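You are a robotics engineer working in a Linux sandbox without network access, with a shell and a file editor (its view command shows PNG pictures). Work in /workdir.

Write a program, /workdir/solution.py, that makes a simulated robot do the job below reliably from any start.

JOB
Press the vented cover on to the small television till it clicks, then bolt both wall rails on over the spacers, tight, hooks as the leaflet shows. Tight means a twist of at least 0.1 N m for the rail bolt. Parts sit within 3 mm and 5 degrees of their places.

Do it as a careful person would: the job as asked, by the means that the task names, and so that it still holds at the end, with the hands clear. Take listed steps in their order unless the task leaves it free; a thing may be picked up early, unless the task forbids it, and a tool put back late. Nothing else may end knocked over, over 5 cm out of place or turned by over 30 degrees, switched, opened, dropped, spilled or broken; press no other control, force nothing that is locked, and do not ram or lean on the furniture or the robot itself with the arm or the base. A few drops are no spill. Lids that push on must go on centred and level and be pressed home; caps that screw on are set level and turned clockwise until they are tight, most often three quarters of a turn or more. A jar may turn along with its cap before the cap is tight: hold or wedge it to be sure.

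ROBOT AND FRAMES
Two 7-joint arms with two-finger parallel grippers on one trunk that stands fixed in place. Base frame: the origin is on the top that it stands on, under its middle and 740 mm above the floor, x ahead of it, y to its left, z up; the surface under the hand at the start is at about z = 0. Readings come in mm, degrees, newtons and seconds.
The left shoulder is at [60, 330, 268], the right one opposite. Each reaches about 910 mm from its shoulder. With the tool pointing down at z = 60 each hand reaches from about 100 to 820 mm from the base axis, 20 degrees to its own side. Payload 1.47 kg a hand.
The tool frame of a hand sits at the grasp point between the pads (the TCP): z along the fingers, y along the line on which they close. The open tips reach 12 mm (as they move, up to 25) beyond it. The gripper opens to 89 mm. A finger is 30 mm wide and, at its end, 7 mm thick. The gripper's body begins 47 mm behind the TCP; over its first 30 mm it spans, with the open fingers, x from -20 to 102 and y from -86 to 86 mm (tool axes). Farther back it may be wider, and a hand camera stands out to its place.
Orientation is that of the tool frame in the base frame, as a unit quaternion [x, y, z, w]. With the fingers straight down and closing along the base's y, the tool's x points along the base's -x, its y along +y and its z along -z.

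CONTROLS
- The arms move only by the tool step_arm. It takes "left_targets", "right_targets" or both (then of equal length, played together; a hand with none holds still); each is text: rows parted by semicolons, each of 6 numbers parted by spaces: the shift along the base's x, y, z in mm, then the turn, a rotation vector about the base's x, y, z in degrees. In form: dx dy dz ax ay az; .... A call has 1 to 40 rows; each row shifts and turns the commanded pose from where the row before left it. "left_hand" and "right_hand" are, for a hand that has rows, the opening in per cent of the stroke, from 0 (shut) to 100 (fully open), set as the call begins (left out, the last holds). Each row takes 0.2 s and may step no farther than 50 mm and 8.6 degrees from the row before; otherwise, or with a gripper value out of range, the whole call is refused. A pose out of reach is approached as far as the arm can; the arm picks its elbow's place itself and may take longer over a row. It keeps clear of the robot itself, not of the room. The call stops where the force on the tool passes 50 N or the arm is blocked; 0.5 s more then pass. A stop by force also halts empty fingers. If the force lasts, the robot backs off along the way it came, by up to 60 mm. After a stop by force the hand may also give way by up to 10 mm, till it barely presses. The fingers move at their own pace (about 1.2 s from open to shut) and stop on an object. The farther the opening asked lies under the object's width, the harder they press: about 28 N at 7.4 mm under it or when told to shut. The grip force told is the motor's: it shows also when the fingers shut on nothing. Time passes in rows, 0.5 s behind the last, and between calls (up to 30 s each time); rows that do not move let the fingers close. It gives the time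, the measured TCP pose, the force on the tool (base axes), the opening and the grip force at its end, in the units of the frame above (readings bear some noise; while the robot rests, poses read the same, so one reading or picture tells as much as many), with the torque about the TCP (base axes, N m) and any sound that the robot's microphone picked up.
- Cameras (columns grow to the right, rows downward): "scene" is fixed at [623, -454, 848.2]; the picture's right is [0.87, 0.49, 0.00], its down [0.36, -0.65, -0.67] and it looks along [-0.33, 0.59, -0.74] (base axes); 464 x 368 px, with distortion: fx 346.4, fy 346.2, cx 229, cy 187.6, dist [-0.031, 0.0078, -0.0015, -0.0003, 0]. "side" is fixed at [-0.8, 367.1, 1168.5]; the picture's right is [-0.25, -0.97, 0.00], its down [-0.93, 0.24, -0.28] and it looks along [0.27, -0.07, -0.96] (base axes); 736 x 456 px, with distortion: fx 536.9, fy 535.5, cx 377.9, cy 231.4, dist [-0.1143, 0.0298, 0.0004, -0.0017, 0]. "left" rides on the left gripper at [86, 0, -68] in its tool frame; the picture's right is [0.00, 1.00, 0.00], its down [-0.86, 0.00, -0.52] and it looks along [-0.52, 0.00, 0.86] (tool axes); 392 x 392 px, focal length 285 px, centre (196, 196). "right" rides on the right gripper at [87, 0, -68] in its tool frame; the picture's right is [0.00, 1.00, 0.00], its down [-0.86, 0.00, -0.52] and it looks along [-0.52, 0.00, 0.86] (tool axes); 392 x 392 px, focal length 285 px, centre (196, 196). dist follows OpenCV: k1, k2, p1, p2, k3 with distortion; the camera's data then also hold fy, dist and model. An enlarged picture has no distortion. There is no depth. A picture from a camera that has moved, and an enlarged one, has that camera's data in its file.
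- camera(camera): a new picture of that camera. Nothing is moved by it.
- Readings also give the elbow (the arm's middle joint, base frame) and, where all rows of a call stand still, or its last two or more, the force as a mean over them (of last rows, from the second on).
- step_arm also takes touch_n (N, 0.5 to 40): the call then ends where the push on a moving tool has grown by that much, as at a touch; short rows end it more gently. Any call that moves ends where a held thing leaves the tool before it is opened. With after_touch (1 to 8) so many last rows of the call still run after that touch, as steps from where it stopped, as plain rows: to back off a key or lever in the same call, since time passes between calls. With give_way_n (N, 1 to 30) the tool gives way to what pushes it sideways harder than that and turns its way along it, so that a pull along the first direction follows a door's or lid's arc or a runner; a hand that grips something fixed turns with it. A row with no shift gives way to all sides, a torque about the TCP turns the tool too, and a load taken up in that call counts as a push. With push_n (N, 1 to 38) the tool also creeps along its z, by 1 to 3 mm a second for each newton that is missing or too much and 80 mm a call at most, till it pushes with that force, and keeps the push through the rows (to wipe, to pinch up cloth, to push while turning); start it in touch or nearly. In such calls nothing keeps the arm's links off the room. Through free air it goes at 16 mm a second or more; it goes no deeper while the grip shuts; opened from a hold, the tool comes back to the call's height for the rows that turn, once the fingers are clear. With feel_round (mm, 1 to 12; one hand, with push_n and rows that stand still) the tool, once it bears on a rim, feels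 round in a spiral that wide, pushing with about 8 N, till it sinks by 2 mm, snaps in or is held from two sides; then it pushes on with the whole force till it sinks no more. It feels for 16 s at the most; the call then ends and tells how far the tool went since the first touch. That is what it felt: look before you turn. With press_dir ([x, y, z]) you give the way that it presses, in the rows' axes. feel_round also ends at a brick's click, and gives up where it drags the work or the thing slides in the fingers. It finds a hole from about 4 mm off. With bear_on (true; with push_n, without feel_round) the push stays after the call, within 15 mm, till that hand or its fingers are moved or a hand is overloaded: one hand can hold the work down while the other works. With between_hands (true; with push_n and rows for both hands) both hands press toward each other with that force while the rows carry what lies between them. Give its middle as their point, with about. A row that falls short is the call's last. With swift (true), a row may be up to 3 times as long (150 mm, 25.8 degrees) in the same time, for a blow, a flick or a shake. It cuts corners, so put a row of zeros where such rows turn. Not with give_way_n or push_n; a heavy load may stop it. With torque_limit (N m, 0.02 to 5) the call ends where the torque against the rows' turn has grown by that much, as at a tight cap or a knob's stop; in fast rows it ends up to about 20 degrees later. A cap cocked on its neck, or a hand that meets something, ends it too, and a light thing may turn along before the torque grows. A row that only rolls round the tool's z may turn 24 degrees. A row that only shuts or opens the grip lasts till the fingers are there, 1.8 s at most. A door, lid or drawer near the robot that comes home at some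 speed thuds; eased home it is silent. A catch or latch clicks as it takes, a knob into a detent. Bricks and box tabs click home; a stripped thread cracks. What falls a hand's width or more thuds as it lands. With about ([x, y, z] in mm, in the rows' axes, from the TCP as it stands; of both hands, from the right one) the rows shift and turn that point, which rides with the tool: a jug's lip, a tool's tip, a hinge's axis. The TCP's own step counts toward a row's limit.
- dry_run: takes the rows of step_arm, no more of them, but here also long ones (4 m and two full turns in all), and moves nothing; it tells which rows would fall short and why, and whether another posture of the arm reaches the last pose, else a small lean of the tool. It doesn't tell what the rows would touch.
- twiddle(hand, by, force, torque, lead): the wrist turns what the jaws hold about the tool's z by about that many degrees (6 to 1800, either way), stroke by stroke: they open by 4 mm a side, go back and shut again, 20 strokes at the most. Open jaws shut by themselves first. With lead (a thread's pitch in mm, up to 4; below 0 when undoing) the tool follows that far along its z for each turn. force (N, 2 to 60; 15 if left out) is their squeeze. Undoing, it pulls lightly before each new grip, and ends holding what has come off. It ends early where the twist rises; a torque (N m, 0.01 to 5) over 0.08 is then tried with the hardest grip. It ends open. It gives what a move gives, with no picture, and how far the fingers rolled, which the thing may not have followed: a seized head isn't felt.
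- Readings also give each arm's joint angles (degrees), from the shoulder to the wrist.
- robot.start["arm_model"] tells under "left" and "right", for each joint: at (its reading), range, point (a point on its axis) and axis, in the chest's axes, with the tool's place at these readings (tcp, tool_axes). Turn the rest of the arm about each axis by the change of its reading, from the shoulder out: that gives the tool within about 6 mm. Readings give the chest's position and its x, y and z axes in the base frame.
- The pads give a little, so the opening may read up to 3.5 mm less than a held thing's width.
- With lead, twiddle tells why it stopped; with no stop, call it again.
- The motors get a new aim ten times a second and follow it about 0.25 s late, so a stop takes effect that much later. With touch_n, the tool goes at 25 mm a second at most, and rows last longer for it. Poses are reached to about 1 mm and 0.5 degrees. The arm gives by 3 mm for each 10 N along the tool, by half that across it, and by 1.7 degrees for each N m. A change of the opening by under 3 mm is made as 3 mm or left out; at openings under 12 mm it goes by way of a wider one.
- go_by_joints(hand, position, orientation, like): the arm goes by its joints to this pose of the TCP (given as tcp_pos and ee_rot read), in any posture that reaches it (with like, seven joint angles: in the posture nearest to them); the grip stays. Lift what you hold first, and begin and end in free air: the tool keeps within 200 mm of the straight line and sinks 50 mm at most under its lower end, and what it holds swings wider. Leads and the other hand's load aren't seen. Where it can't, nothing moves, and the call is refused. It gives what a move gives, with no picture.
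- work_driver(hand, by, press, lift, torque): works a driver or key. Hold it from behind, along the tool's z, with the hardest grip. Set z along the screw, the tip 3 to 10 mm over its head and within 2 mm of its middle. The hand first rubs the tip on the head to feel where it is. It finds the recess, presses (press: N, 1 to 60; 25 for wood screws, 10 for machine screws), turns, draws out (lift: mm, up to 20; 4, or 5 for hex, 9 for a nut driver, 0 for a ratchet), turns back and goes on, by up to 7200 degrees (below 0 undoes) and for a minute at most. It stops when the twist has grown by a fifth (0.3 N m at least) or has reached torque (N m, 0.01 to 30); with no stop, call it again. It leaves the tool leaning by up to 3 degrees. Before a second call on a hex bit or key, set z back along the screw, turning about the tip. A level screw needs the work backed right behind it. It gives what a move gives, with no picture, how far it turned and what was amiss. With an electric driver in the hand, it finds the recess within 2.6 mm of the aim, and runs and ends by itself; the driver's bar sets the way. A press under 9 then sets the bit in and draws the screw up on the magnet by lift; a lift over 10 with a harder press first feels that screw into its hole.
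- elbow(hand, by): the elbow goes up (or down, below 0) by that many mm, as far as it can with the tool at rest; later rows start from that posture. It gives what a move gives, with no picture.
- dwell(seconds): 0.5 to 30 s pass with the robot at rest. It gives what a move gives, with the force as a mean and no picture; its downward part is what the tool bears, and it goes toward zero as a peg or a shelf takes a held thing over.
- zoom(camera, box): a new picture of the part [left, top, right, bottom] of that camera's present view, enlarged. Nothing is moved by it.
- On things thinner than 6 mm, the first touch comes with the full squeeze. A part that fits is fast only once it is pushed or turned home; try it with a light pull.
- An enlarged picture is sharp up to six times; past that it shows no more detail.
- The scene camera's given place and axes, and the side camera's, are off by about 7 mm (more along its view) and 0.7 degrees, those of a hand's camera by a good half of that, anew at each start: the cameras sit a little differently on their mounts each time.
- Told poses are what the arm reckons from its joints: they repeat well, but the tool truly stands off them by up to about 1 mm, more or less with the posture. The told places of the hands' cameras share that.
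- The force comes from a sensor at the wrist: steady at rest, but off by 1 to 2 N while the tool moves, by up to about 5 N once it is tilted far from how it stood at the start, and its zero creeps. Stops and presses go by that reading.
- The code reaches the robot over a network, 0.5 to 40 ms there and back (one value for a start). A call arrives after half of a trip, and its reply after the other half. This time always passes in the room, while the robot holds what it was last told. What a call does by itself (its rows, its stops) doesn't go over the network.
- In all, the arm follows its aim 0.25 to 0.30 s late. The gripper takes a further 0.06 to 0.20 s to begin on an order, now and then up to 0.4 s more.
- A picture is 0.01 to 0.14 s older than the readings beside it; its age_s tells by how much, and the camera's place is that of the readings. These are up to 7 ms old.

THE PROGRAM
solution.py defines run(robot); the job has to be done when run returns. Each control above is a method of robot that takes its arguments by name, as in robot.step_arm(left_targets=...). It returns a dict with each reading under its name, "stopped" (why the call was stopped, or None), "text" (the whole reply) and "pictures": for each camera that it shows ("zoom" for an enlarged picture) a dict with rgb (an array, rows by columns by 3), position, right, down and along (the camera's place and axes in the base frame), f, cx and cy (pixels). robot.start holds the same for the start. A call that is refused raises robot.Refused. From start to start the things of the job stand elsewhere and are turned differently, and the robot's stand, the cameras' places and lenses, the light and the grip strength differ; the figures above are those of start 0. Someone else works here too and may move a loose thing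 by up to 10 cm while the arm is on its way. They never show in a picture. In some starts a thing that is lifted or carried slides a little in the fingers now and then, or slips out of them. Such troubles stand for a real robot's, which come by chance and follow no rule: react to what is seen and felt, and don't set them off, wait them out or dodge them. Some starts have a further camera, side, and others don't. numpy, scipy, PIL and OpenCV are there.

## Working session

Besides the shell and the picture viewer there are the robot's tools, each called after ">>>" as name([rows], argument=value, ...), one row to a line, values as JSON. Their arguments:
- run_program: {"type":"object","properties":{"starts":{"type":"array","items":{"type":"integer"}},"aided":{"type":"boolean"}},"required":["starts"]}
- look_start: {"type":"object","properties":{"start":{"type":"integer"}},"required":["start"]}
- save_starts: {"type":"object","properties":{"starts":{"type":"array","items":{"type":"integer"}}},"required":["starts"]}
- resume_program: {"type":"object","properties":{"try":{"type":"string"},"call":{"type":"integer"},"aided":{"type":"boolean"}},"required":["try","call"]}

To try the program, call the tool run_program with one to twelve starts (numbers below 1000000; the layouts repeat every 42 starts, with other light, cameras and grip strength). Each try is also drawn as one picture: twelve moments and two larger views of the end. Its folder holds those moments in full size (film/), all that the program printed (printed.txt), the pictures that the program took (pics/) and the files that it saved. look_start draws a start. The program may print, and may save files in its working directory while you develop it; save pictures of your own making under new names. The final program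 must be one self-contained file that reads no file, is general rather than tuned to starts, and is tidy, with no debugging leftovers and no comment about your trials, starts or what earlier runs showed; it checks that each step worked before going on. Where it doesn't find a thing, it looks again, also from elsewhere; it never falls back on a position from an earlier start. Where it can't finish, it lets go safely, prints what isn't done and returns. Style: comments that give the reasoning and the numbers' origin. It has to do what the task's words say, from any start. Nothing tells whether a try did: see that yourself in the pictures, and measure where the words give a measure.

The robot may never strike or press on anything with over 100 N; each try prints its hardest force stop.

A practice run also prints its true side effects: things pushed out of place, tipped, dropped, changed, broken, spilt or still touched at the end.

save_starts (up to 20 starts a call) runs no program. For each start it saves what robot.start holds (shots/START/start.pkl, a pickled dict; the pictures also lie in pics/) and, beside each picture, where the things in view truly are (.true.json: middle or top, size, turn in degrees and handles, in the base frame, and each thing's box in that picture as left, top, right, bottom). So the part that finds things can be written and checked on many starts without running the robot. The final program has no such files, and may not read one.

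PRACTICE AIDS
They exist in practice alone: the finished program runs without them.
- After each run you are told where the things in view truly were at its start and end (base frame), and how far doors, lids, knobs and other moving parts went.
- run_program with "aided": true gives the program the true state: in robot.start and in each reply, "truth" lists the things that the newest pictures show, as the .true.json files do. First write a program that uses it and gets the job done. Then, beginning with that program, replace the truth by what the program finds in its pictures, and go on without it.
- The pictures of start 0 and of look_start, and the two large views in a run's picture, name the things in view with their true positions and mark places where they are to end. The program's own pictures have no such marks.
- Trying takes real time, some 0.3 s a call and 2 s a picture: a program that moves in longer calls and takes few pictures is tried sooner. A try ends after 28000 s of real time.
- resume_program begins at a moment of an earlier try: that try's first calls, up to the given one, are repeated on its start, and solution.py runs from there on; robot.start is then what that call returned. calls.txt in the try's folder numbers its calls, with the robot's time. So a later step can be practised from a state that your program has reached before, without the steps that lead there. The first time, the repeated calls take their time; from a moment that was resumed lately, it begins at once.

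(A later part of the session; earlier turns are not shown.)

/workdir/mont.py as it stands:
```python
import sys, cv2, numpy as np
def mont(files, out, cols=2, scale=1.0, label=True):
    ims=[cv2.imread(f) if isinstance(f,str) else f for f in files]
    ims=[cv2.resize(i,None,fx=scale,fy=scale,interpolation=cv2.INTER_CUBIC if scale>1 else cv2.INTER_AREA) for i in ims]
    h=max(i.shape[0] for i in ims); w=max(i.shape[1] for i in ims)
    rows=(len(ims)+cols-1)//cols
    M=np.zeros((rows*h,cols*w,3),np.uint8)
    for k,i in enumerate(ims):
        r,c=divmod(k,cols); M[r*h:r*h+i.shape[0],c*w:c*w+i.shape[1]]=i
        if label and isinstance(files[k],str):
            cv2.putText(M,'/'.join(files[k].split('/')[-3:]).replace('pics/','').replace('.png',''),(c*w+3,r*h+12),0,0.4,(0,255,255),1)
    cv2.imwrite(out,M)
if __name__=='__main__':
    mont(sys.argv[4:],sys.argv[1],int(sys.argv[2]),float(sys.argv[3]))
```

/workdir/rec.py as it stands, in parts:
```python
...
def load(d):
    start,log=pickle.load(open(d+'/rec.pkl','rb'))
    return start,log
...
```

```bash
cd /workdir && sed -n 300,520p src/p5_job.py; cat log.py rec.py replay.py inhand.py; ls runs; cat /tmp/d.py
```

```text
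        self.in_hand(arm)
        arm.move(arm.aim * level(0, 0, -HOVER[thing.kind]))
        self.check_hold(arm)
        self.in_hand(arm)

    def fetch(self, kind, seats):
        """Take the next part of this kind from the bench; gives the arm that holds it."""
        if not self.loose(kind) and not self.survey(lambda: bool(self.loose(kind)), self.lost_at):
            raise Trouble(f"no {kind} is to be found")
        plans = []
        for thing in self.loose(kind):
            try:
                plans.append(self.plan_grasp(thing, seats))
                break
            except Trouble as trouble:
                reason = trouble
        if not plans:
            raise reason
        self.take(plans[0])
        return plans[0].arm

    def check_hold(self, arm):
        """Notice a part that has left the fingers: they have then shut."""
        if arm.opening < arm.width - 3:
            thing, arm.held, self.lost_at = arm.held, None, arm.pose.p
            self.room.things.remove(thing)
            raise Trouble(f"the {thing.kind} slipped out of the fingers")

    def in_hand(self, arm):
        kind = arm.held.kind
        pose = arm.pose * arm.grip
        arm.look(pose([0, 0, {"spacer": 7, "bolt": 13, "driver": 15}.get(kind, 15)]), {"spacer": 40, "bolt": 46, "driver": 70}.get(kind, 400))
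        peek(arm)

    # Fitting them

    def bring(self, arm, seat):
        """Carry what an arm holds to over its seat; gives the pose that it is to have there."""
        seat, q, cost = self.plan_seat(arm, arm.held, arm.grip, arm.width, seat)
        if np.isinf(cost):
            raise Trouble(f"the {arm.held.kind} cannot be brought to its place")
        self.go(arm, q)
        self.check_hold(arm)
        return seat

    def hold_at(self, arm, seat, height):
        arm.settle((seat * arm.grip.inverse()).shifted(height * UP))
        self.check_hold(arm)

    def height(self, arm, seat):
        """How far the held part still is over its seat; the arm's give hides nothing of that."""
        return float((arm.pose * arm.grip).p[2] - seat.p[2])

    def find_bore(self, arm, place, bore, reach=4.0):
        """The exact place of a dark bore in a light ring, or None."""
        shot = arm.look(place, 34)
        scores, places = ring_scores(shot, Pose(place), reach + 10, bore, bore + 2.5, 0.35)
        scores[norm(places - place) > reach] = -1
        pose, agreement = fit(shot, circle(bore, 0, -1), Pose(places.reshape(-1, 3)[scores.argmax()]), [2, 2, 0, 0, 0, 0], 1.0)
        note("bore", (pose.p - place).round(1), round(agreement, 2), round(scores.max(), 2))
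        return pose.p if agreement > 0.5 and scores.max() > 0.1 else None

    def lower(self, arm, depth, stride, force):
        return arm.rise(-depth, stride=stride, touch_n=force)

    def press(self, arm, force, **options):
        reply = arm.step([np.zeros(6)] * 4, push_n=force, press_dir=[0, 0, -1], **options)
        note("press", force, options, arm.pose.p, [l for l in reply["text"].split("\n") if not l.startswith(("left", "right", "chest", "time"))])
        return reply

    def let_go(self, arm, pose, opening, height=50):
        """Leave the held thing at `pose` and draw the hand straight up."""
        arm.held.pose, arm.held.fitted, arm.held = pose, True, None
        arm.set_opening(opening)
        arm.rise(height, stride=20)
        arm.aim = arm.pose

    def fit_cover(self, arm, seat):
        seat = self.bring(arm, seat)
        self.in_hand(arm)
        self.hold_at(arm, seat, 12)
        self.in_hand(arm)
        for boss in BOSSES:
            place = self.room.tv(boss + BOSS_TOP * UP)
            if (arm.pose.inverse()(place))[0] > 0:
                arm.look(place, 40)
        self.lower(arm, 14, 2, 6)
        note("cover touch", self.height(arm, seat))
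        heard = self.press(arm, 10)["text"] + self.press(arm, 32)["text"]
        note("cover", self.height(arm, seat), "snap" in heard)
        self.let_go(arm, seat, arm.width + 14)
        arm.picture([0, 0, PICTURE, PICTURE])

    def fit_spacer(self, arm, seat):
        seat = self.bring(arm, seat)
        self.hold_at(arm, seat, 34)
        self.in_hand(arm)
        place = self.find_bore(arm, seat.p, 2.6)
        seat = Pose(place, seat.R)
        self.hold_at(arm, seat, 12)
        self.lower(arm, 13, 1, 3)
        note("spacer touch", round(self.height(arm, seat), 1))
        if self.height(arm, seat) > 2:
            self.press(arm, 6, feel_round=3)
            note("spacer felt", round(self.height(arm, seat), 1))
        self.let_go(arm, seat, 26, 40)
        self.find_bore(arm, seat([0, 0, 14]), 3.2)

    def fit_rail(self, arm, seat):
        seat = self.bring(arm, seat)
        self.in_hand(arm)
        self.hold_at(arm, seat, 10)
        self.in_hand(arm)
        for x in (-50, 50):
            if arm.pose.inverse()(seat([x, 0, 0]))[0] > 0:
                self.find_bore(arm, seat([x, 0, 0]), 3.2)
        self.lower(arm, 12, 1, 3)
        note("rail touch", round(self.height(arm, seat), 1))
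        self.let_go(arm, seat, 42, 90)
        arm.look(seat.p, 230)
        for x in (-50, 50):
            self.find_bore(arm, seat([x, 0, 0]), 3.2)

    def fit_bolt(self, arm, seat):
        seat = self.bring(arm, seat)
        self.hold_at(arm, seat, 34)
        self.in_hand(arm)
        place = self.find_bore(arm, seat([0, 0, 15]), 3.2)
        if place is not None:
            seat = Pose(place - 15 * UP, seat.R)
        self.hold_at(arm, seat, 19)
        self.lower(arm, 8, 1, 2.5)
        note("bolt touch", round(self.height(arm, seat), 1))
        if self.height(arm, seat) > 13:
            self.press(arm, 4, feel_round=3)
        self.lower(arm, self.height(arm, seat) + 1, 2, 4)
        note("bolt down", round(self.height(arm, seat), 1))
        self.let_go(arm, seat, 14, 40)
        arm.look(seat([0, 0, 26]), 34)

    def drive(self, arm, head):
        seat = self.bring(arm, head)
        self.in_hand(arm)
        arm.look(head.p, 34)
        self.hold_at(arm, seat, 5)
        arm.look(head.p, 34)
        reply = self.link("work_driver", hand=arm.side, by=3600, press=12, lift=4)
        arm.aim = arm.pose
        note("drive", round(seat.tilt, 1), round(self.height(arm, seat), 1), [l for l in reply["text"].split("\n") if not l.startswith(("left", "right", "chest", "time"))])
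        self.hold_at(arm, seat, OVER_SEAT["driver"])
        arm.look(head.p, 34)

    def run(self):
        for arm in self.arms:       # clear of the driver and the leaflet, wherever they are
            arm.rise(max(1.0, 330 - arm.pose.p[2]))
        self.find_tv()
        for arm in self.arms:
            self.calibrate(arm)
        self.survey(lambda: all(len(self.loose(kind)) >= count for kind, count in NEEDED.items()))
        self.room.surveyed = True
        tv = self.room.tv
        steps = [("cover", 0, 0)] + [("spacer", x, y) for x, y, _ in BOSSES]
        steps += [("rail", 0, y) for y in (50, -50)] + [("bolt", x, y) for x, y, _ in BOSSES]
        for kind, x, y in steps:
            seat = tv * level(x, y, SEAT[kind])
            for attempt in range(3):
                try:
                    getattr(self, "fit_" + kind)(self.fetch(kind, [seat]), seat)
                    break
                except Trouble as t:
                    note("TROUBLE", t)
                    if any(a.held for a in self.arms):
                        raise
                    peek(None)
        heads = [tv * level(x, y, 80) for x, y, _ in BOSSES]
        arm = self.fetch("driver", heads)
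        home = arm.held.pose
        for head in heads:
            self.drive(arm, head)
        tool = home * arm.grip.inverse()
        q, cost = arm.postures(*stack([tool.shifted(95 * UP)]))
        self.go(arm, q[0])
        self.in_hand(arm)
        arm.look(home([0, 0, 64]), 60)
        self.hold_at(arm, home, 70)
        self.lower(arm, 71, 5, 5)
        note("home", self.height(arm, home))
        self.let_go(arm, home, 64, 80)
        arm.park()


HOVER = {"cover": 150.0, "spacer": 90.0, "rail": 140.0, "bolt": 80.0, "driver": 110.0}
NEAR = {"cover": 40.0, "spacer": 30.0, "rail": 40.0, "bolt": 30.0, "driver": 80.0}
OVER_SEAT = {"cover": 55.0, "spacer": 50.0, "rail": 45.0, "bolt": 55.0, "driver": 25.0}


def held_as(kind, grip):
    """A part's pose in the tool frame; a round part's x is turned into the fingers' middle plane."""
    if kind not in ("spacer", "bolt"):
        return grip
    return grip * level(0, 0, 0, bearing(grip.R[1, :2] @ [[0, -1], [1, 0]]))


def run(robot):
    try:
        Job(robot).run()
    except Trouble as trouble:
        print("Not done:", trouble)
import sys,numpy as np
from rec import load
st,log=load(sys.argv[1]); a,b=int(sys.argv[2]),int(sys.argv[3])
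for i,(n,kw,r) in enumerate(log,1):
    if not a<=i<=b: continue
    if isinstance(r,str): print(i,n,{k:np.round(v,1).tolist() if isinstance(v,list) else v for k,v in kw.items()},'REFUSED',r); continue
    if n=='zoom':
        if len(sys.argv)>4: print(i,'zoom',kw['box'])
        continue
    side=kw.get('hand') or ('left' if 'left_targets' in kw else 'right')
    o={k:v for k,v in kw.items() if not k.endswith('targets') and k not in('hand','position','orientation','like','press_dir')}
    t=kw.get(side+'_targets'); tot=np.array([x.split() for x in t.split(';')],float).sum(0).round(1)[:3].tolist() if t else ''
    ex=[l for l in r['text'].split('\n') if not l.startswith(('left','right','chest','time'))]
    print(i,n[:4],side[0],tot,*[f'{k}={v if not isinstance(v,float) else round(v,1)}' for k,v in o.items()],'t',round(r['time']),'p',np.round(r[side+'_tcp_pos'],1).tolist(),'F',np.round(r[side+'_ft_force'],1).tolist(),'o',r[side+'_opening'],*[e[:110] for e in ex])
import pickle,cv2,numpy as np,sys
def load(d):
    start,log=pickle.load(open(d+'/rec.pkl','rb'))
    return start,log
def pic(reply):
    p=dict(reply['pictures']['zoom']); p['rgb']=cv2.imdecode(p['rgb'],1); return p
if __name__=='__main__':
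    # rec.py dir cols scale [from to step | list]
    from mont import mont
    st,log=load(sys.argv[1]); ims=[]
    sel=eval(sys.argv[4]) if len(sys.argv)>4 else range(1,len(log)+1)
    for i,(n,kw,r) in enumerate(log,1):
        if n=='zoom' and i in sel:
            im=pic(r)['rgb'][...,::-1].copy(); cv2.putText(im,f"{i} {kw['camera'][0]}",(3,14),0,0.5,(0,255,255),1); ims.append(im)
    print(len(ims)); mont(ims,'v/a.png',int(sys.argv[2]),float(sys.argv[3]))
def shots(log,start=None,S=None,errs=None):
    """yields (call no, side, Shot, readings, raw picture)"""
    rd=dict(start or {})
    for i,(n,kw,r) in enumerate(log,1):
        if isinstance(r,str): continue
        rd.update(r)
        if n=='zoom':
            d=pic(r);side=kw['camera']
            u,_,vt=np.linalg.svd(np.array([d['right'],d['down'],d['along']]).T@S.CAMERA_AXES.T)
            tool=S.Pose(rd[side+'_tcp_pos'],u@vt)
            cam=tool*S.Pose(S.CAMERA_PLACE,S.CAMERA_AXES)
            if errs: cam=cam*S.nudge(errs[side])
            yield i,side,S.Shot(d['rgb'].astype(np.float32),d['f'],np.array([d['cx'],d['cy']])-.5,tool,cam),dict(rd),d
"""offline helpers: rebuild calibration, panoramas from a recorded run"""
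import re,sys,glob
import solution as S
from solution import *
from rec import *
def calib(d):
    errs={};tv=None
    for l in open(d+'/notes.txt'):
        m=re.search(r'cal (\w+) .*? err (.*) tv (.*)',l)
        if m: errs[m[1]]=np.array(eval(m[2])); tv=level(*eval(m[3]))
    return errs,tv
def stitch(q):
    t=[s.rgb.astype(np.float32) for s in q]
    t[1]*=t[0][:,-2:].sum()/t[1][:,:2].sum(); t[3]*=t[2][:,-2:].sum()/t[3][:,:2].sum()
    a,b=np.hstack(t[:2]),np.hstack(t[2:]); b*=a[-2:].sum()/b[:2].sum()
    return replace(q[0],rgb=np.vstack([a,b]))
def allshots(d):
    st,log=load(d); errs,tv=calib(d)
    errs={s:errs.get(s,np.zeros(6)) for s in('left','right')}
    return st,log,tv,list(shots(log,st,S,errs))
def panos(d):
    st,log,tv,SS=allshots(d)
    return tv,[(i,side,stitch([x[2] for x in SS[k:k+4]])) for k,(i,side,shot,rd,raw) in enumerate(SS) if log[i-1][1]['box']==[0,0,196,196]]
"""collect in-hand pictures of runs/016 with nominal poses"""
from replay import *
def cases(kinds):
    out=[]
    for d in sorted(glob.glob('runs/016_*')):
        st,log,tv,SS=allshots(d); SH={x[0]:x for x in SS}; n=0
        for l in open(d+'/notes.txt'):
            w=l.split()
            if w[1]=='grip': n=0
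            if w[1]=='peek' and w[2] in kinds and int(w[0]) in SH:
                i,side,shot,rd,raw=SH[int(w[0])]; kind=w[2]
                pitch=10*round(np.degrees(np.arcsin(-shot.tool.R[2,0]))/10)
                opts=[held_as(kind,t.inverse()) for t,width,_,c in grips(Thing(kind,level(0,0))) if abs(np.degrees(np.arcsin(-t.R[2,0]))-pitch)<1 and abs(width-rd[side+'_opening'])<4]
                out.append((d[-3:],i,kind,n,shot,opts,l.strip())); n+=1
    return out
def draw(shot,outline,pose,text='',im=None,col=(0,255,0)):
    if im is None: im=np.clip((shot.rgb/255)**0.7*255,0,255).astype(np.uint8)[...,::-1].copy()
    for p in shot.project(pose(outline[:,:3])): cv2.circle(im,np.round(np.clip(p,-999,999)*8).astype(int),6,col,-1,shift=3)
    cv2.putText(im,text,(3,16),0,0.55,(0,255,255),1); return im
if __name__=='__main__': pickle.dump(cases(NEEDED),open('/tmp/cases.pkl','wb'))
004_start0
005_start0
006_start0
007_start0
008_start0
009_start0
010_start0
011_start0
012_start0
013_start0
013_start3
013_start38
014_start11
014_start14
014_start18
014_start23
014_start28
014_start3
014_start35
014_start38
014_start39
014_start5
015_start14
015_start18
015_start3
016_start100
016_start101
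016_start102
016_start103
016_start104
016_start105
016_start106
016_start107
017_start102
018_start23
019_start23
import sys; sys.path.insert(0,'/workdir')
from inhand import *
from mont import mont
import time
C=pickle.load(open('/tmp/cases.pkl','rb'))
def outline(kind,eye):
    a=bearing(eye)
    if kind=='spacer': return np.r_[circle(8,[0,0,14],0,14,(a-60,a+60)),circle(8,[0,0,14],0,18,(a+120,a+240)),circle(3.2,[0,0,14],0,20),circle(8,[0,0,0],0,18,(a-60,a+60))]
    if kind=='bolt': return np.r_[circle(5.5,[0,0,22],0,12,(a-60,a+60)),circle(4.4,[0,0,26],0,24),circle(2.9,[0,0,0.5],0,20,(a-80,a+80)),line([3*np.sin(np.radians(a)),-3*np.cos(np.radians(a)),2],[3*np.sin(np.radians(a)),-3*np.cos(np.radians(a)),12],0,5)]
    if kind=='cover': return np.concatenate([pierced(circle(8.5,b+[0,0,23],0,24),eye,2) for b in BOSSES]+[oblong(0,80,85,23,0,5)])
    if kind=='rail': return np.r_[pierced(np.concatenate([oblong(x,h,3.7,2,0,1.5*h/6) for x,h in((-50,6),(0,20),(50,6))]),eye,2),oblong(90,10,15,26,1)]
    if kind=='driver': return np.r_[moved(line([21,-13,114.5],[21,13,114.5],0,16),level(0,0,0,90*round(a/90))),circle(3,[0,0,4],-1,12,(a-70,a+70))]
SP={'spacer':([3,.7,10,0,10,0],.5),'bolt':([3,.7,10,0,12,0],.5),'cover':([4,1,12,0,8,0],1.5),'rail':([4,1,12,0,8,0],1.2),'driver':([0,.7,12,0,1,0],.7)}
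kind=sys.argv[1]; ims=[]; last=None;t0=time.time(); cs=[c for c in C if c[2]==kind]
for r,i,_,n,shot,opts,l in cs:
    best=None
    for g in (opts[:1] if kind in('spacer','bolt','driver') else opts):
        pad=Pose([0,0,18]); O=outline(kind,(shot.tool*g).inverse()(shot.camera.p)); O=moved(O,pad.inverse()*g)
        pose,ag=fit(shot,O,shot.tool*pad,*SP[kind]); d=(shot.tool*pad).inverse()*pose
        if best is None or ag>best[0]: best=(ag,d,O,pose)
    ag,d,O,pose=best
    print(f"\n{r}" if n==0 and (kind not in('spacer','bolt') or r!=last) else '|' if n==0 else '',f"({d.p[0]:.1f} {d.p[2]:.1f} {turn_between(np.eye(3),d.R)[1]:.1f}° {ag:.2f})",end=''); last=r
    ims.append((ag,draw(shot,O,pose,f'{r} {i} {n}')))
print('\n',(time.time()-t0)/len(cs))
mont([im for _,im in sorted(ims,key=lambda a:a[0])[:4]],f'v/{kind}.png',4,0.85)
```

```bash
cd /workdir && grep -n -E "rail|drive|bolt down" runs/016_start100/notes.txt | grep -v survey | cut -c1-230; python3 - <<'E'
from rec import load
st,log=load('runs/016_start100')
for i,(n,kw,r) in enumerate(log,1):
    if n=='work_driver': print(i,r['text']); break
E
```

```text
52:185 measure rail 1.0 [0.6 0.1 0. ]
53:187 measure rail 0.94 [-0.5 -0.5  0. ]
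54:190 grip rail left 34.0 [0.  0.3 0. ] 0
55:191 peek rail off(tool) [ 0.1 -0.   0. ] tilt 0 0.3 yaw 0
56:193 peek rail off(tool) [ 0.7 -0.1 -0.3] tilt 0 0.3 yaw 0
57:196 peek rail off(tool) [-0.4  0.1  0.5] tilt 0 0.1 yaw 0
58:198 peek rail off(tool) [-0.1 -0.8 -0.1] tilt 0 0.1 yaw 0
60:200 rail touch 0.2
63:208 measure rail 1.0 [ 0.  -0.2  0. ]
64:210 measure rail 1.01 [-0.3  0.3  0. ]
65:213 grip rail left 34.0 [ 0.3 -0.5 -0.7] 0
66:214 peek rail off(tool) [0.3 0.5 0. ] tilt 0 0.0 yaw 0
67:216 peek rail off(tool) [ 0.4  0.  -0.1] tilt 0 0.1 yaw 0
68:218 peek rail off(tool) [0.  0.2 0.2] tilt 0 0.3 yaw 0
69:220 peek rail off(tool) [-0.8  1.2 -0.2] tilt 0 0.2 yaw 0
71:222 rail touch -0.1
83:255 bolt down -0.1
93:283 bolt down -0.1
102:308 bolt down 0.3
111:334 bolt down -0.6
112:339 measure driver 1 [-0.4 -0.9  0. ]
113:341 measure driver 1 [0.2 0.1 0. ]
114:344 grip driver right 42.0 [-0.   0.6  0.5] 0
115:345 peek driver off(tool) [ 0.8 -0.5 -0. ] tilt 0 0.3 yaw 0
116:347 peek driver off(tool) [ 0.5 -0.2  0.1] tilt 0 0.3 yaw 1
117:349 peek driver off(tool) [0.5 0.2 0.6] tilt 0 0.1 yaw 0
118:355 drive 0.0 -8.3 ['heard: click', 'turned: 0.0', 'stopped: the twist has grown']
119:362 peek driver off(tool) [ 1.1 -0.2  0.1] tilt 1 0.3 yaw 0
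120:367 drive 0.0 -6.8 ['turned: 0.0', 'stopped: the bit has found no recess']
121:372 peek driver off(tool) [ 1.  -0.2  0.5] tilt 0 0.1 yaw 0
122:378 drive 0.0 -7.0 ['turned: 0.0', 'stopped: the bit has found no recess']
123:385 peek driver off(tool) [ 0.7 -0.3 -0. ] tilt 0 0.1 yaw 0
124:392 drive 0.0 -6.9 ['turned: 0.0', 'stopped: the bit has found no recess']
125:397 peek driver off(tool) [ 1.  -0.  -0.1] tilt 0 0.2 yaw 0
355 time: 437.8
left_tcp_pos: [124.9, 571.4, 450.2]
left_ee_rot: [0.794, 0.607, 0.0, 0.0]
left_ft_force: [0.4, 0.3, 0.0]
left_wrist_torque: [-0.03, 0.06, 0.0]
left_opening: 42.4
left_finger_force: 0.1
left_joint angles: [-74.2, -37.4, -0.4, 112.2, -0.3, 105.2, 0.2]
left_elbow: [22.9, 199.0, 532.9]
right_tcp_pos: [301.0, 58.0, 251.9]
right_ee_rot: [0.86, 0.51, -0.002, 0.001]
right_ft_force: [0.1, 1.5, -5.6]
right_wrist_torque: [-0.08, -0.04, 0.1]
right_opening: 42.0
right_finger_force: 27.8
right_joint angles: [53.9, -3.1, 4.2, 116.4, 0.2, 66.9, -3.2]
right_elbow: [77.9, -298.2, 563.2]
chest position: [-0.1, 0.0, 268.0]
chest axes: [[1.0, 0.0, -0.0001], [0.0, 1.0, 0.0], [0.0001, 0.0, 1.0]]
heard: click
turned: 0.0
stopped: the twist has grown
```

```bash
cd /workdir && python3 rec.py runs/016_start100 5 0.8 "list(range(195,206))+list(range(217,229))+list(range(344,366))" && python3 log.py runs/016_start100 344 368
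```

```text
20
344 step r [0.0, 0.0, 0.0] right_hand=0.0 t 404 p [493.5, -211.2, 186.2] F [0.1, 1.0, 0.1] o 42.0
346 step r [0.0, 0.0, 110.0] t 406 p [493.7, -210.8, 296.3] F [0.0, 1.1, -3.4] o 42.0
348 go_b r  t 408 p [301.0, 59.3, 284.8] F [0.4, 1.2, -3.2] o 42.0
351 step r [0.0, 0.0, -20.0] t 410 p [301.0, 60.2, 265.2] F [0.1, 1.2, -3.6] o 42.0
352 step r [-0.4, -0.3, 0.0] t 411 p [300.1, 59.7, 265.2] F [0.1, 0.9, -3.3] o 42.0
353 step r [0.4, 0.1, 0.0] t 412 p [300.2, 59.7, 265.2] F [0.1, 0.9, -3.3] o 42.0
355 work r  by=3600 press=12 lift=4 t 438 p [301.0, 58.0, 251.9] F [0.1, 1.5, -5.6] o 42.0 heard: click turned: 0.0 stopped: the twist has grown
356 step r [-0.4, 1.8, 33.3] t 439 p [300.8, 60.4, 286.6] F [-0.1, 1.2, -3.5] o 42.0
357 step r [-0.2, -0.5, -1.1] t 440 p [301.1, 60.4, 285.3] F [-0.1, 1.0, -3.6] o 42.0
358 step r [-0.4, -0.5, -0.1] t 441 p [299.9, 59.8, 285.4] F [-0.2, 1.1, -3.6] o 42.0
359 step r [0.5, -0.0, -0.2] t 442 p [301.2, 59.6, 285.1] F [-0.2, 1.2, -3.4] o 42.0
361 go_b r  t 444 p [400.2, 59.5, 285.3] F [0.0, 0.8, -3.5] o 42.0
364 step r [0.0, 0.0, -20.0] t 446 p [401.9, 59.2, 265.4] F [0.0, 1.2, -3.5] o 42.0
365 step r [-1.1, 0.4, -0.2] t 447 p [400.5, 59.5, 265.5] F [0.0, 1.0, -3.4] o 42.0
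367 work r  by=3600 press=12 lift=4 t 519 p [401.5, 63.1, 253.4] F [-0.2, 1.1, -3.2] o 42.0 turned: 0.0 stopped: the bit has found no recess
368 step r [-0.9, -3.4, 31.8] t 520 p [399.8, 60.4, 285.6] F [-0.1, 0.9, -3.1] o 42.0
```

View /workdir/v/a.png

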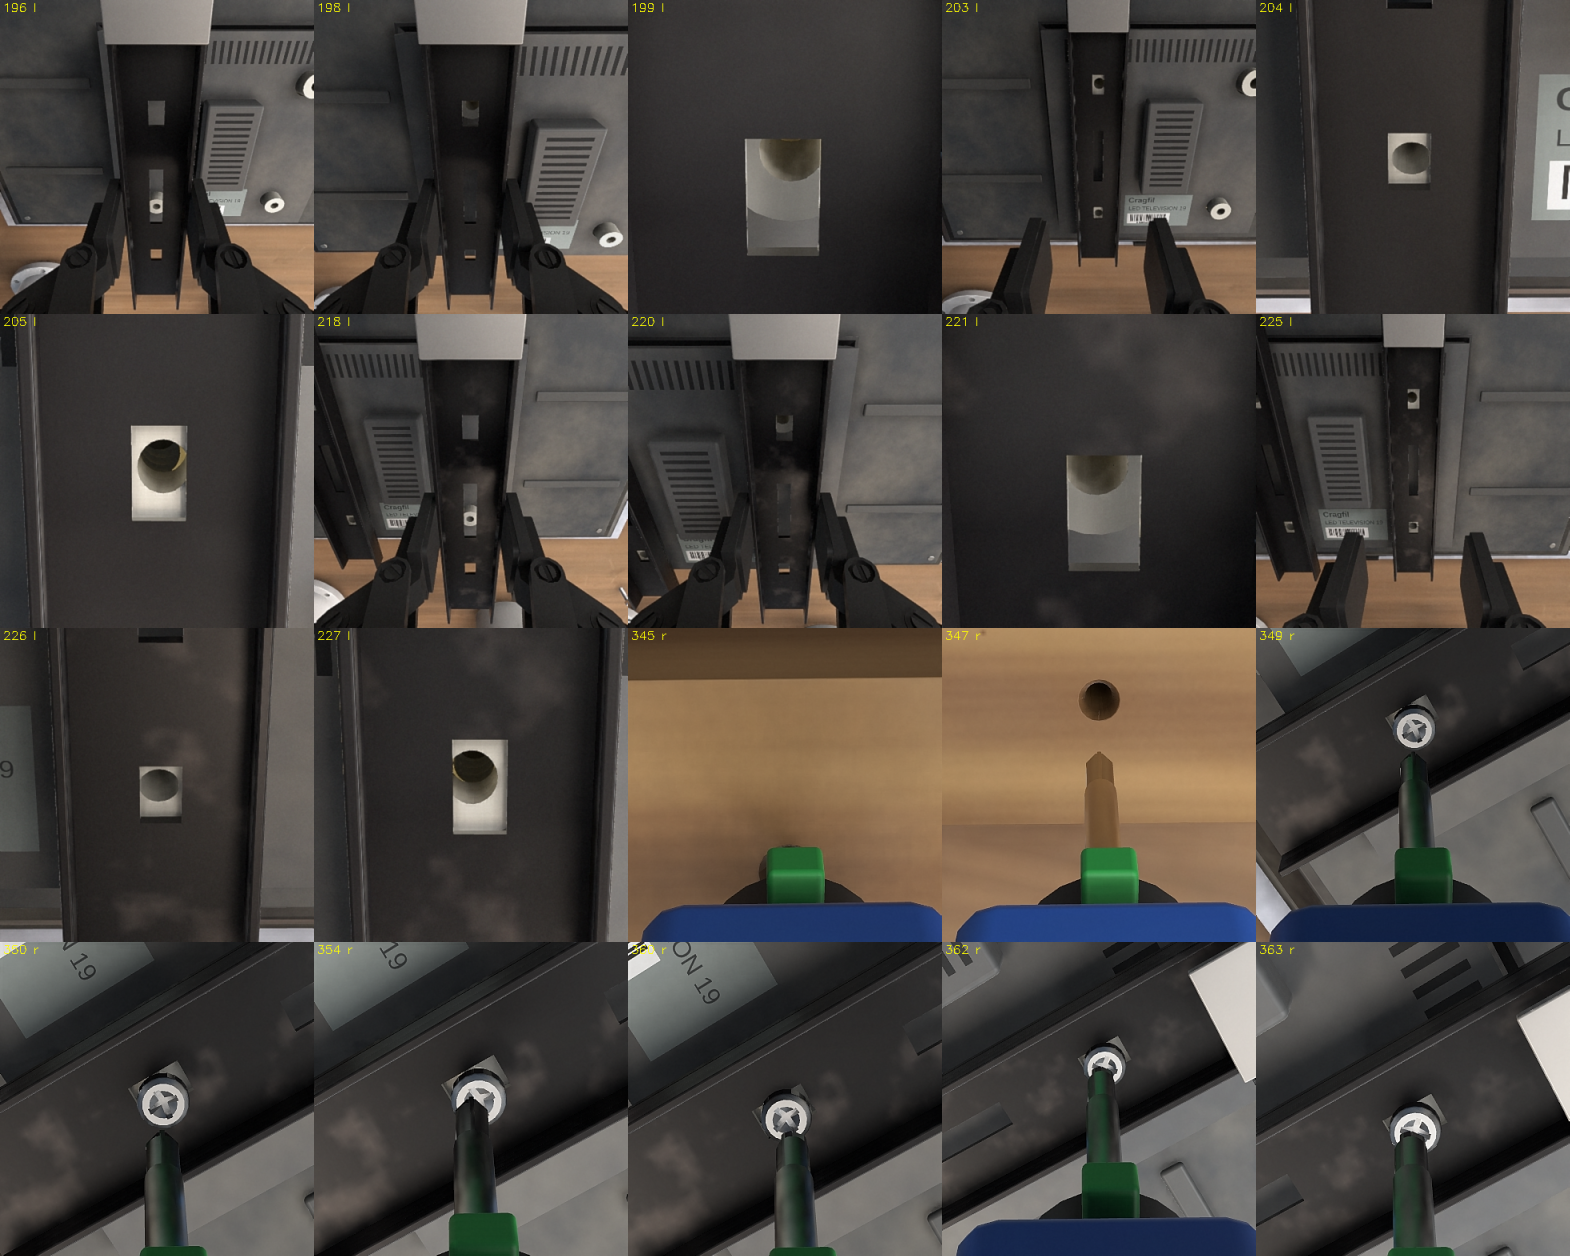

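```bash
cd /workdir && ls runs/016_start100 runs/017_start102 runs/018_start23 runs/019_start23; cat truths.py; tail -5 runs/016_start100/calls.txt; cat runs/017_start102/notes.txt | cut -c1-300 | tail -20
```

```text
runs/016_start100:
calls.txt
film
film.png
notes.txt
pics
printed.txt
rec.pkl
solution.py

runs/017_start102:
calls.txt
film
film.png
pics
printed.txt
solution.py

runs/018_start23:
calls.txt
dry.pkl
film
film.png
pics
printed.txt
solution.py

runs/019_start23:
calls.txt
dry.pkl
film
film.png
pics
printed.txt
solution.py
import json,glob,numpy as np
KIND={'rail spacer':'spacer','rail bolt':'bolt','short wall rail':'rail','vented cover':'cover','electric cross screwdriver':'driver'}
def truths(s):
    out=[]
    for k in {s%42,s%42+42,s%42+84}:
      for f in glob.glob(f'/workdir/shots/{k}/pics/*.true.json'):
        for t in json.load(open(f))['things']:
            if t['name'] in KIND and not any(o[0]==KIND[t['name']] and np.hypot(*(o[1]-t['centre'][:2]))<5 for o in out): out.append((KIND[t['name']],np.array(t['centre'][:2]),t['yaw']))
    return out
446 694.5 s step_arm
447 695.9 s step_arm
448 697.5 s step_arm
449 699.9 s go_by_joints
450 702.4 s go_by_jointscat: runs/017_start102/notes.txt: No such file or directory
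```

```bash
cd /workdir && cat runs/017_start102/printed.txt | cut -c1-250 | tail -30; tail -45 runs/017_start102/solution.py; python3 rec.py runs/016_start102 5 0.8 "range(345,450)"; grep -n -E "drive" runs/016_start102/notes.txt | cut -c1-200
```

```text
start [299.8, -40.6, 266.2] [-0.2, 0.5, -3.2] [-0.08, -0.04, 0.01] [[350.0, -90.0, 56.0], [299.0, -40.0, 239.0]] None
drive [299.6, -41.6, 252.3] [0.3, 0.6, -5.6] [0.0, -0.03, 0.05] [[350.0, -90.0, 56.0], [300.0, -40.0, 225.0]] the twist has grown
0 [299.6, -41.5, 255.0] [-0.1, 0.3, -3.6] [-0.05, -0.03, 0.01] [[350.0, -90.0, 56.0], [300.0, -40.0, 227.0]] None
1 [299.7, -41.8, 256.7] [-0.1, 0.3, -3.5] [-0.04, -0.02, 0.01] [[350.0, -90.0, 56.0], [300.0, -41.0, 229.0]] None
2 [299.8, -41.8, 257.2] [-0.1, 0.2, -3.3] [-0.03, -0.02, 0.0] [[350.0, -90.0, 56.0], [300.0, -41.0, 230.0]] None
3 [299.8, -42.0, 259.1] [-0.2, 0.2, -3.2] [-0.02, -0.03, 0.0] [[350.0, -90.0, 56.0], [300.0, -41.0, 232.0]] None
4 [299.7, -41.9, 260.2] [0.0, 0.5, -3.4] [-0.06, -0.01, 0.0] [[350.0, -90.0, 56.0], [300.0, -41.0, 232.0]] None
up [299.5, -41.5, 280.5] [0.0, 0.5, -3.6] [-0.07, -0.01, 0.01] [[350.0, -90.0, 56.0], [299.0, -40.0, 253.0]] None
import numpy as np
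def run(robot):
    def show(tag,r):
        T=robot.camera(camera='right')['truth']; T=T['things'] if isinstance(T,dict) else T
        print(tag,r['right_tcp_pos'],r['right_ft_force'],r['right_wrist_torque'],[t['centre'] for t in T if t['name'] in('vented cover','electric cross screwdriver')],r['stopped'])
    show('start',robot.dwell(seconds=0.5))
    show('drive',robot.work_driver(hand='right',by=3600,press=12,lift=4))
    for k in range(5):
        show(k,robot.step_arm(right_targets='0 0 0.7 0 0 0;0 0 0.7 0 0 0;0 0 0 0 0 0;0 0 0 0 0 0'))
    show('up',robot.step_arm(right_targets='0 0 20 0 0 0;0 0 0 0 0 0;0 0 0 0 0 0'))
20
3:47 survey left [507. 330. 425.] {'cover': 1, 'spacer': 3, 'rail': 0, 'bolt': 0, 'driver': 0, 'bolt block': 0, 'other': 1}
4:53 survey right [ 495. -560.  425.] {'cover': 1, 'spacer': 3, 'rail': 1, 'bolt': 4, 'driver': 1, 'bolt block': 1, 'other': 1}
5:59 survey right [334. 142. 426.] {'cover': 1, 'spacer': 4, 'rail': 2, 'bolt': 4, 'driver': 1, 'bolt block': 1, 'other': 1}
112:342 measure driver 1 [-0.3 -0.3  0. ]
113:344 measure driver 1 [-0.1 -0.1  0. ]
114:347 grip driver right 42.0 [-0.  -0.1 -0.1] 0
115:348 peek driver off(tool) [ 0.6 -0.9  0. ] tilt 0 0.0 yaw 0
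116:350 peek driver off(tool) [ 0.9 -0.6  0.4] tilt 0 0.0 yaw 0
117:352 peek driver off(tool) [ 1.2 -0.6 -0.1] tilt 0 0.1 yaw 0
118:356 drive 0.0 -8.3 ['head pan, tilt: [-10.3, 60.8]', 'heard: click', 'turned: 0.0', 'stopped: the twist has grown']
119:363 peek driver off(tool) [ 1.1 -0.5 -0.3] tilt 0 0.2 yaw 0
120:370 drive 0.0 -8.3 ['head pan, tilt: [-10.3, 60.8]', 'heard: click', 'turned: 0.0', 'stopped: the twist has grown']
121:375 peek driver off(tool) [ 1.1 -0.1 -0.3] tilt 0 0.3 yaw 0
122:382 drive 0.0 -8.3 ['head pan, tilt: [-10.3, 60.8]', 'heard: click', 'turned: 0.0', 'stopped: the twist has grown']
123:389 peek driver off(tool) [ 0.8 -0.1 -0.4] tilt 0 0.2 yaw 0
124:394 drive 0.0 -6.6 ['head pan, tilt: [-10.3, 60.8]', 'turned: 0.0', 'stopped: the bit has found no recess']
125:399 peek driver off(tool) [ 1.4 -1.3 -0.9] tilt 0 0.4 yaw 0
```

View /workdir/v/a.png

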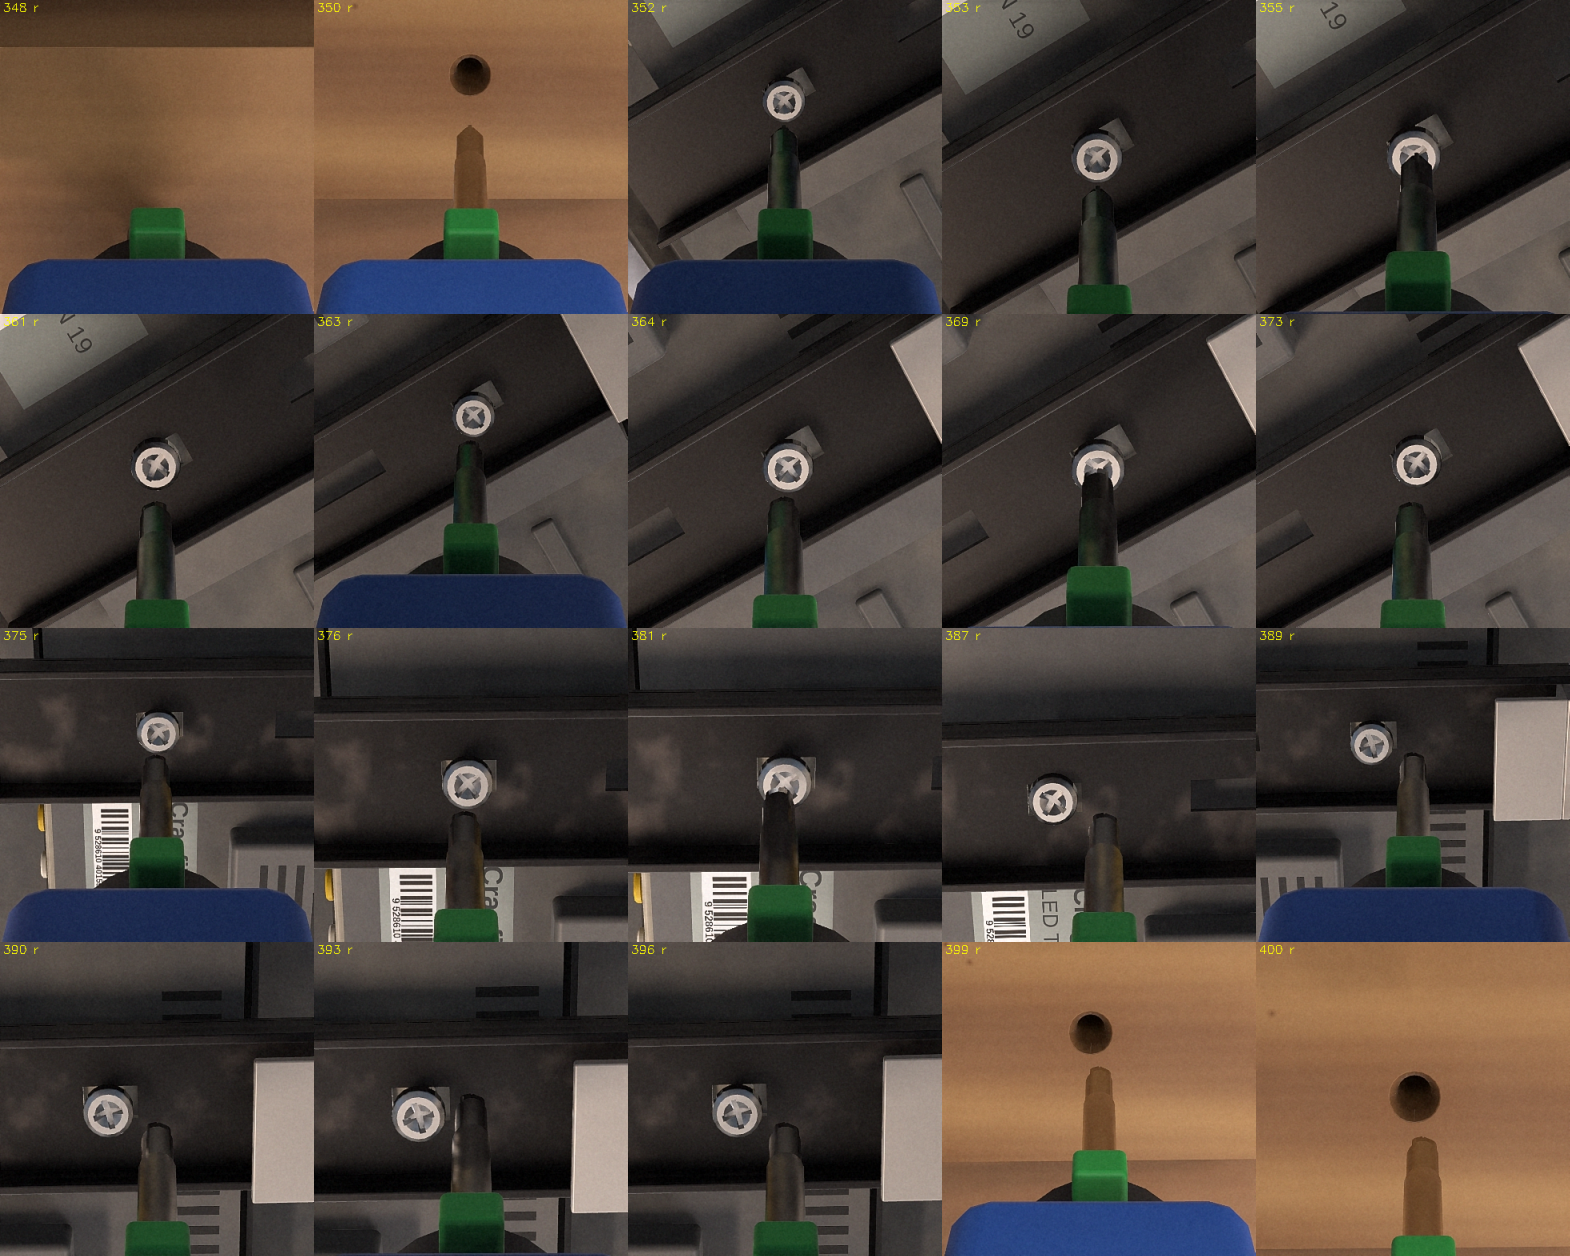

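```bash
cd /workdir && python3 - <<'E'
import json,glob,collections
c=collections.Counter()
for f in glob.glob('shots/*/pics/*scene*.true.json'):
    for t in json.load(open(f))['things']: c[t['name']]+=1
print(c)
print(json.load(open('shots/3/pics/000_scene.true.json')).keys())
import cv2,numpy as np
from mont import mont
ims=[]
for s in range(0,42):
    j=json.load(open(f'shots/{s}/pics/000_scene.json')); im=cv2.imread(f'shots/{s}/pics/000_scene.png')
    T=json.load(open(f'shots/{s}/pics/000_scene.true.json'))['things']
    tv=[t for t in T if 'tele' in t['name']]
    if not tv: continue
    c=np.array(tv[0]['centre'],float)
    P=np.array([[c[0]+390,c[1]+200,270],[c[0]+390,c[1]-200,270],[c[0]+195,c[1]-200,5],[c[0]+195,c[1]+200,5]])
    R=np.array([j['right'],j['down'],j['along']]); v=(P-j['position'])@R.T
    px=v[:,:2]/v[:,2:]*j['f']+[j['cx'],j['cy']]
    H=cv2.getPerspectiveTransform(px.astype('f4'),np.float32([[0,0],[200,0],[200,150],[0,150]]))
    o=cv2.warpPerspective(im,H,(200,150),flags=cv2.INTER_CUBIC); cv2.putText(o,str(s),(2,12),0,.45,(0,0,255),1); ims.append(o)
mont(ims,'v/a.png',7,1.0)
E
```

```text
Counter({'rail spacer': 185, 'rail bolt': 159, 'short wall rail': 96, 'vented cover': 48, 'leaflet': 43, 'electric cross screwdriver': 43, 'small television': 40, 'way bar (green end pushed in: it drives in; red: o': 40, 'cross screwdriver': 25, 'tool block': 23, 'electric cross screwdriver shaft': 21, 'coin': 12, 'job card': 4})
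dict_keys(['time_s', 'things'])
```

View /workdir/v/a.png

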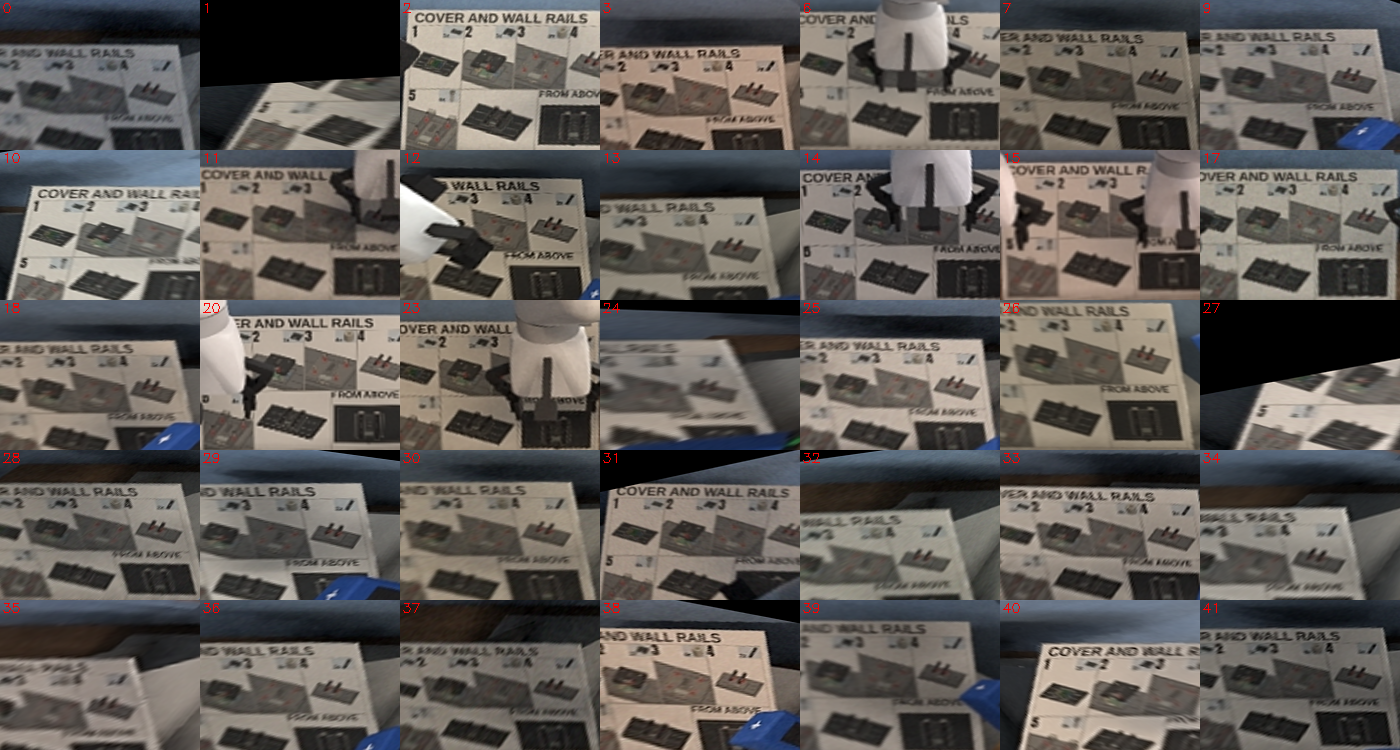

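```bash
cd /workdir && python3 - <<'E'
import json,glob,collections
seen={}
for f in sorted(glob.glob('shots/*/pics/*.true.json')):
    T=json.load(open(f))['things']
    for t in T:
        if t['name'] in('job card','coin','tool block'): seen.setdefault(t['name'],{}).setdefault(f.split('/')[1],(f.split('/')[-1][4:-10],t['centre'],t.get('size'),t.get('box')))
for k,v in seen.items():
    print(k,len(v))
    for s,x in list(v.items())[:7]: print('  ',s,x)
E
```

```text
tool block 23
   0 ('left', [621.0, -106.0, 35.0], [105.0, 70.0, 70.0], None)
   1 ('left', [526.0, -151.0, 35.0], [105.0, 70.0, 70.0], None)
   11 ('left', [582.0, -122.0, 35.0], [105.0, 70.0, 70.0], None)
   12 ('left', [510.0, -221.0, 35.0], [105.0, 70.0, 70.0], None)
   15 ('left', [507.0, -268.0, 35.0], [105.0, 70.0, 70.0], None)
   16 ('left', [495.0, -210.0, 35.0], [105.0, 70.0, 70.0], None)
   17 ('left', [552.0, -241.0, 35.0], [105.0, 70.0, 70.0], None)
coin 9
   2 ('left', [170.0, 992.0, 209.0], [24.0, 24.0, 2.0], None)
   21 ('left', [120.0, 1002.0, 209.0], [24.0, 24.0, 2.0], None)
   22 ('left', [170.0, 992.0, 209.0], [24.0, 24.0, 2.0], None)
   24 ('left', [120.0, 942.0, 209.0], [24.0, 24.0, 2.0], None)
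   39 ('left', [170.0, 992.0, 209.0], [24.0, 24.0, 2.0], None)
   40 ('left', [120.0, 1002.0, 209.0], [24.0, 24.0, 2.0], None)
   42 ('left', [170.0, 992.0, 209.0], [24.0, 24.0, 2.0], None)
job card 4
   2 ('left', [-20.0, 1032.0, 208.0], [127.0, 76.0, 1.0], None)
   39 ('left', [-20.0, 1032.0, 208.0], [127.0, 76.0, 1.0], None)
   40 ('left', [-20.0, 1032.0, 208.0], [127.0, 76.0, 1.0], None)
   42 ('left', [-20.0, 1032.0, 208.0], [127.0, 76.0, 1.0], None)
```

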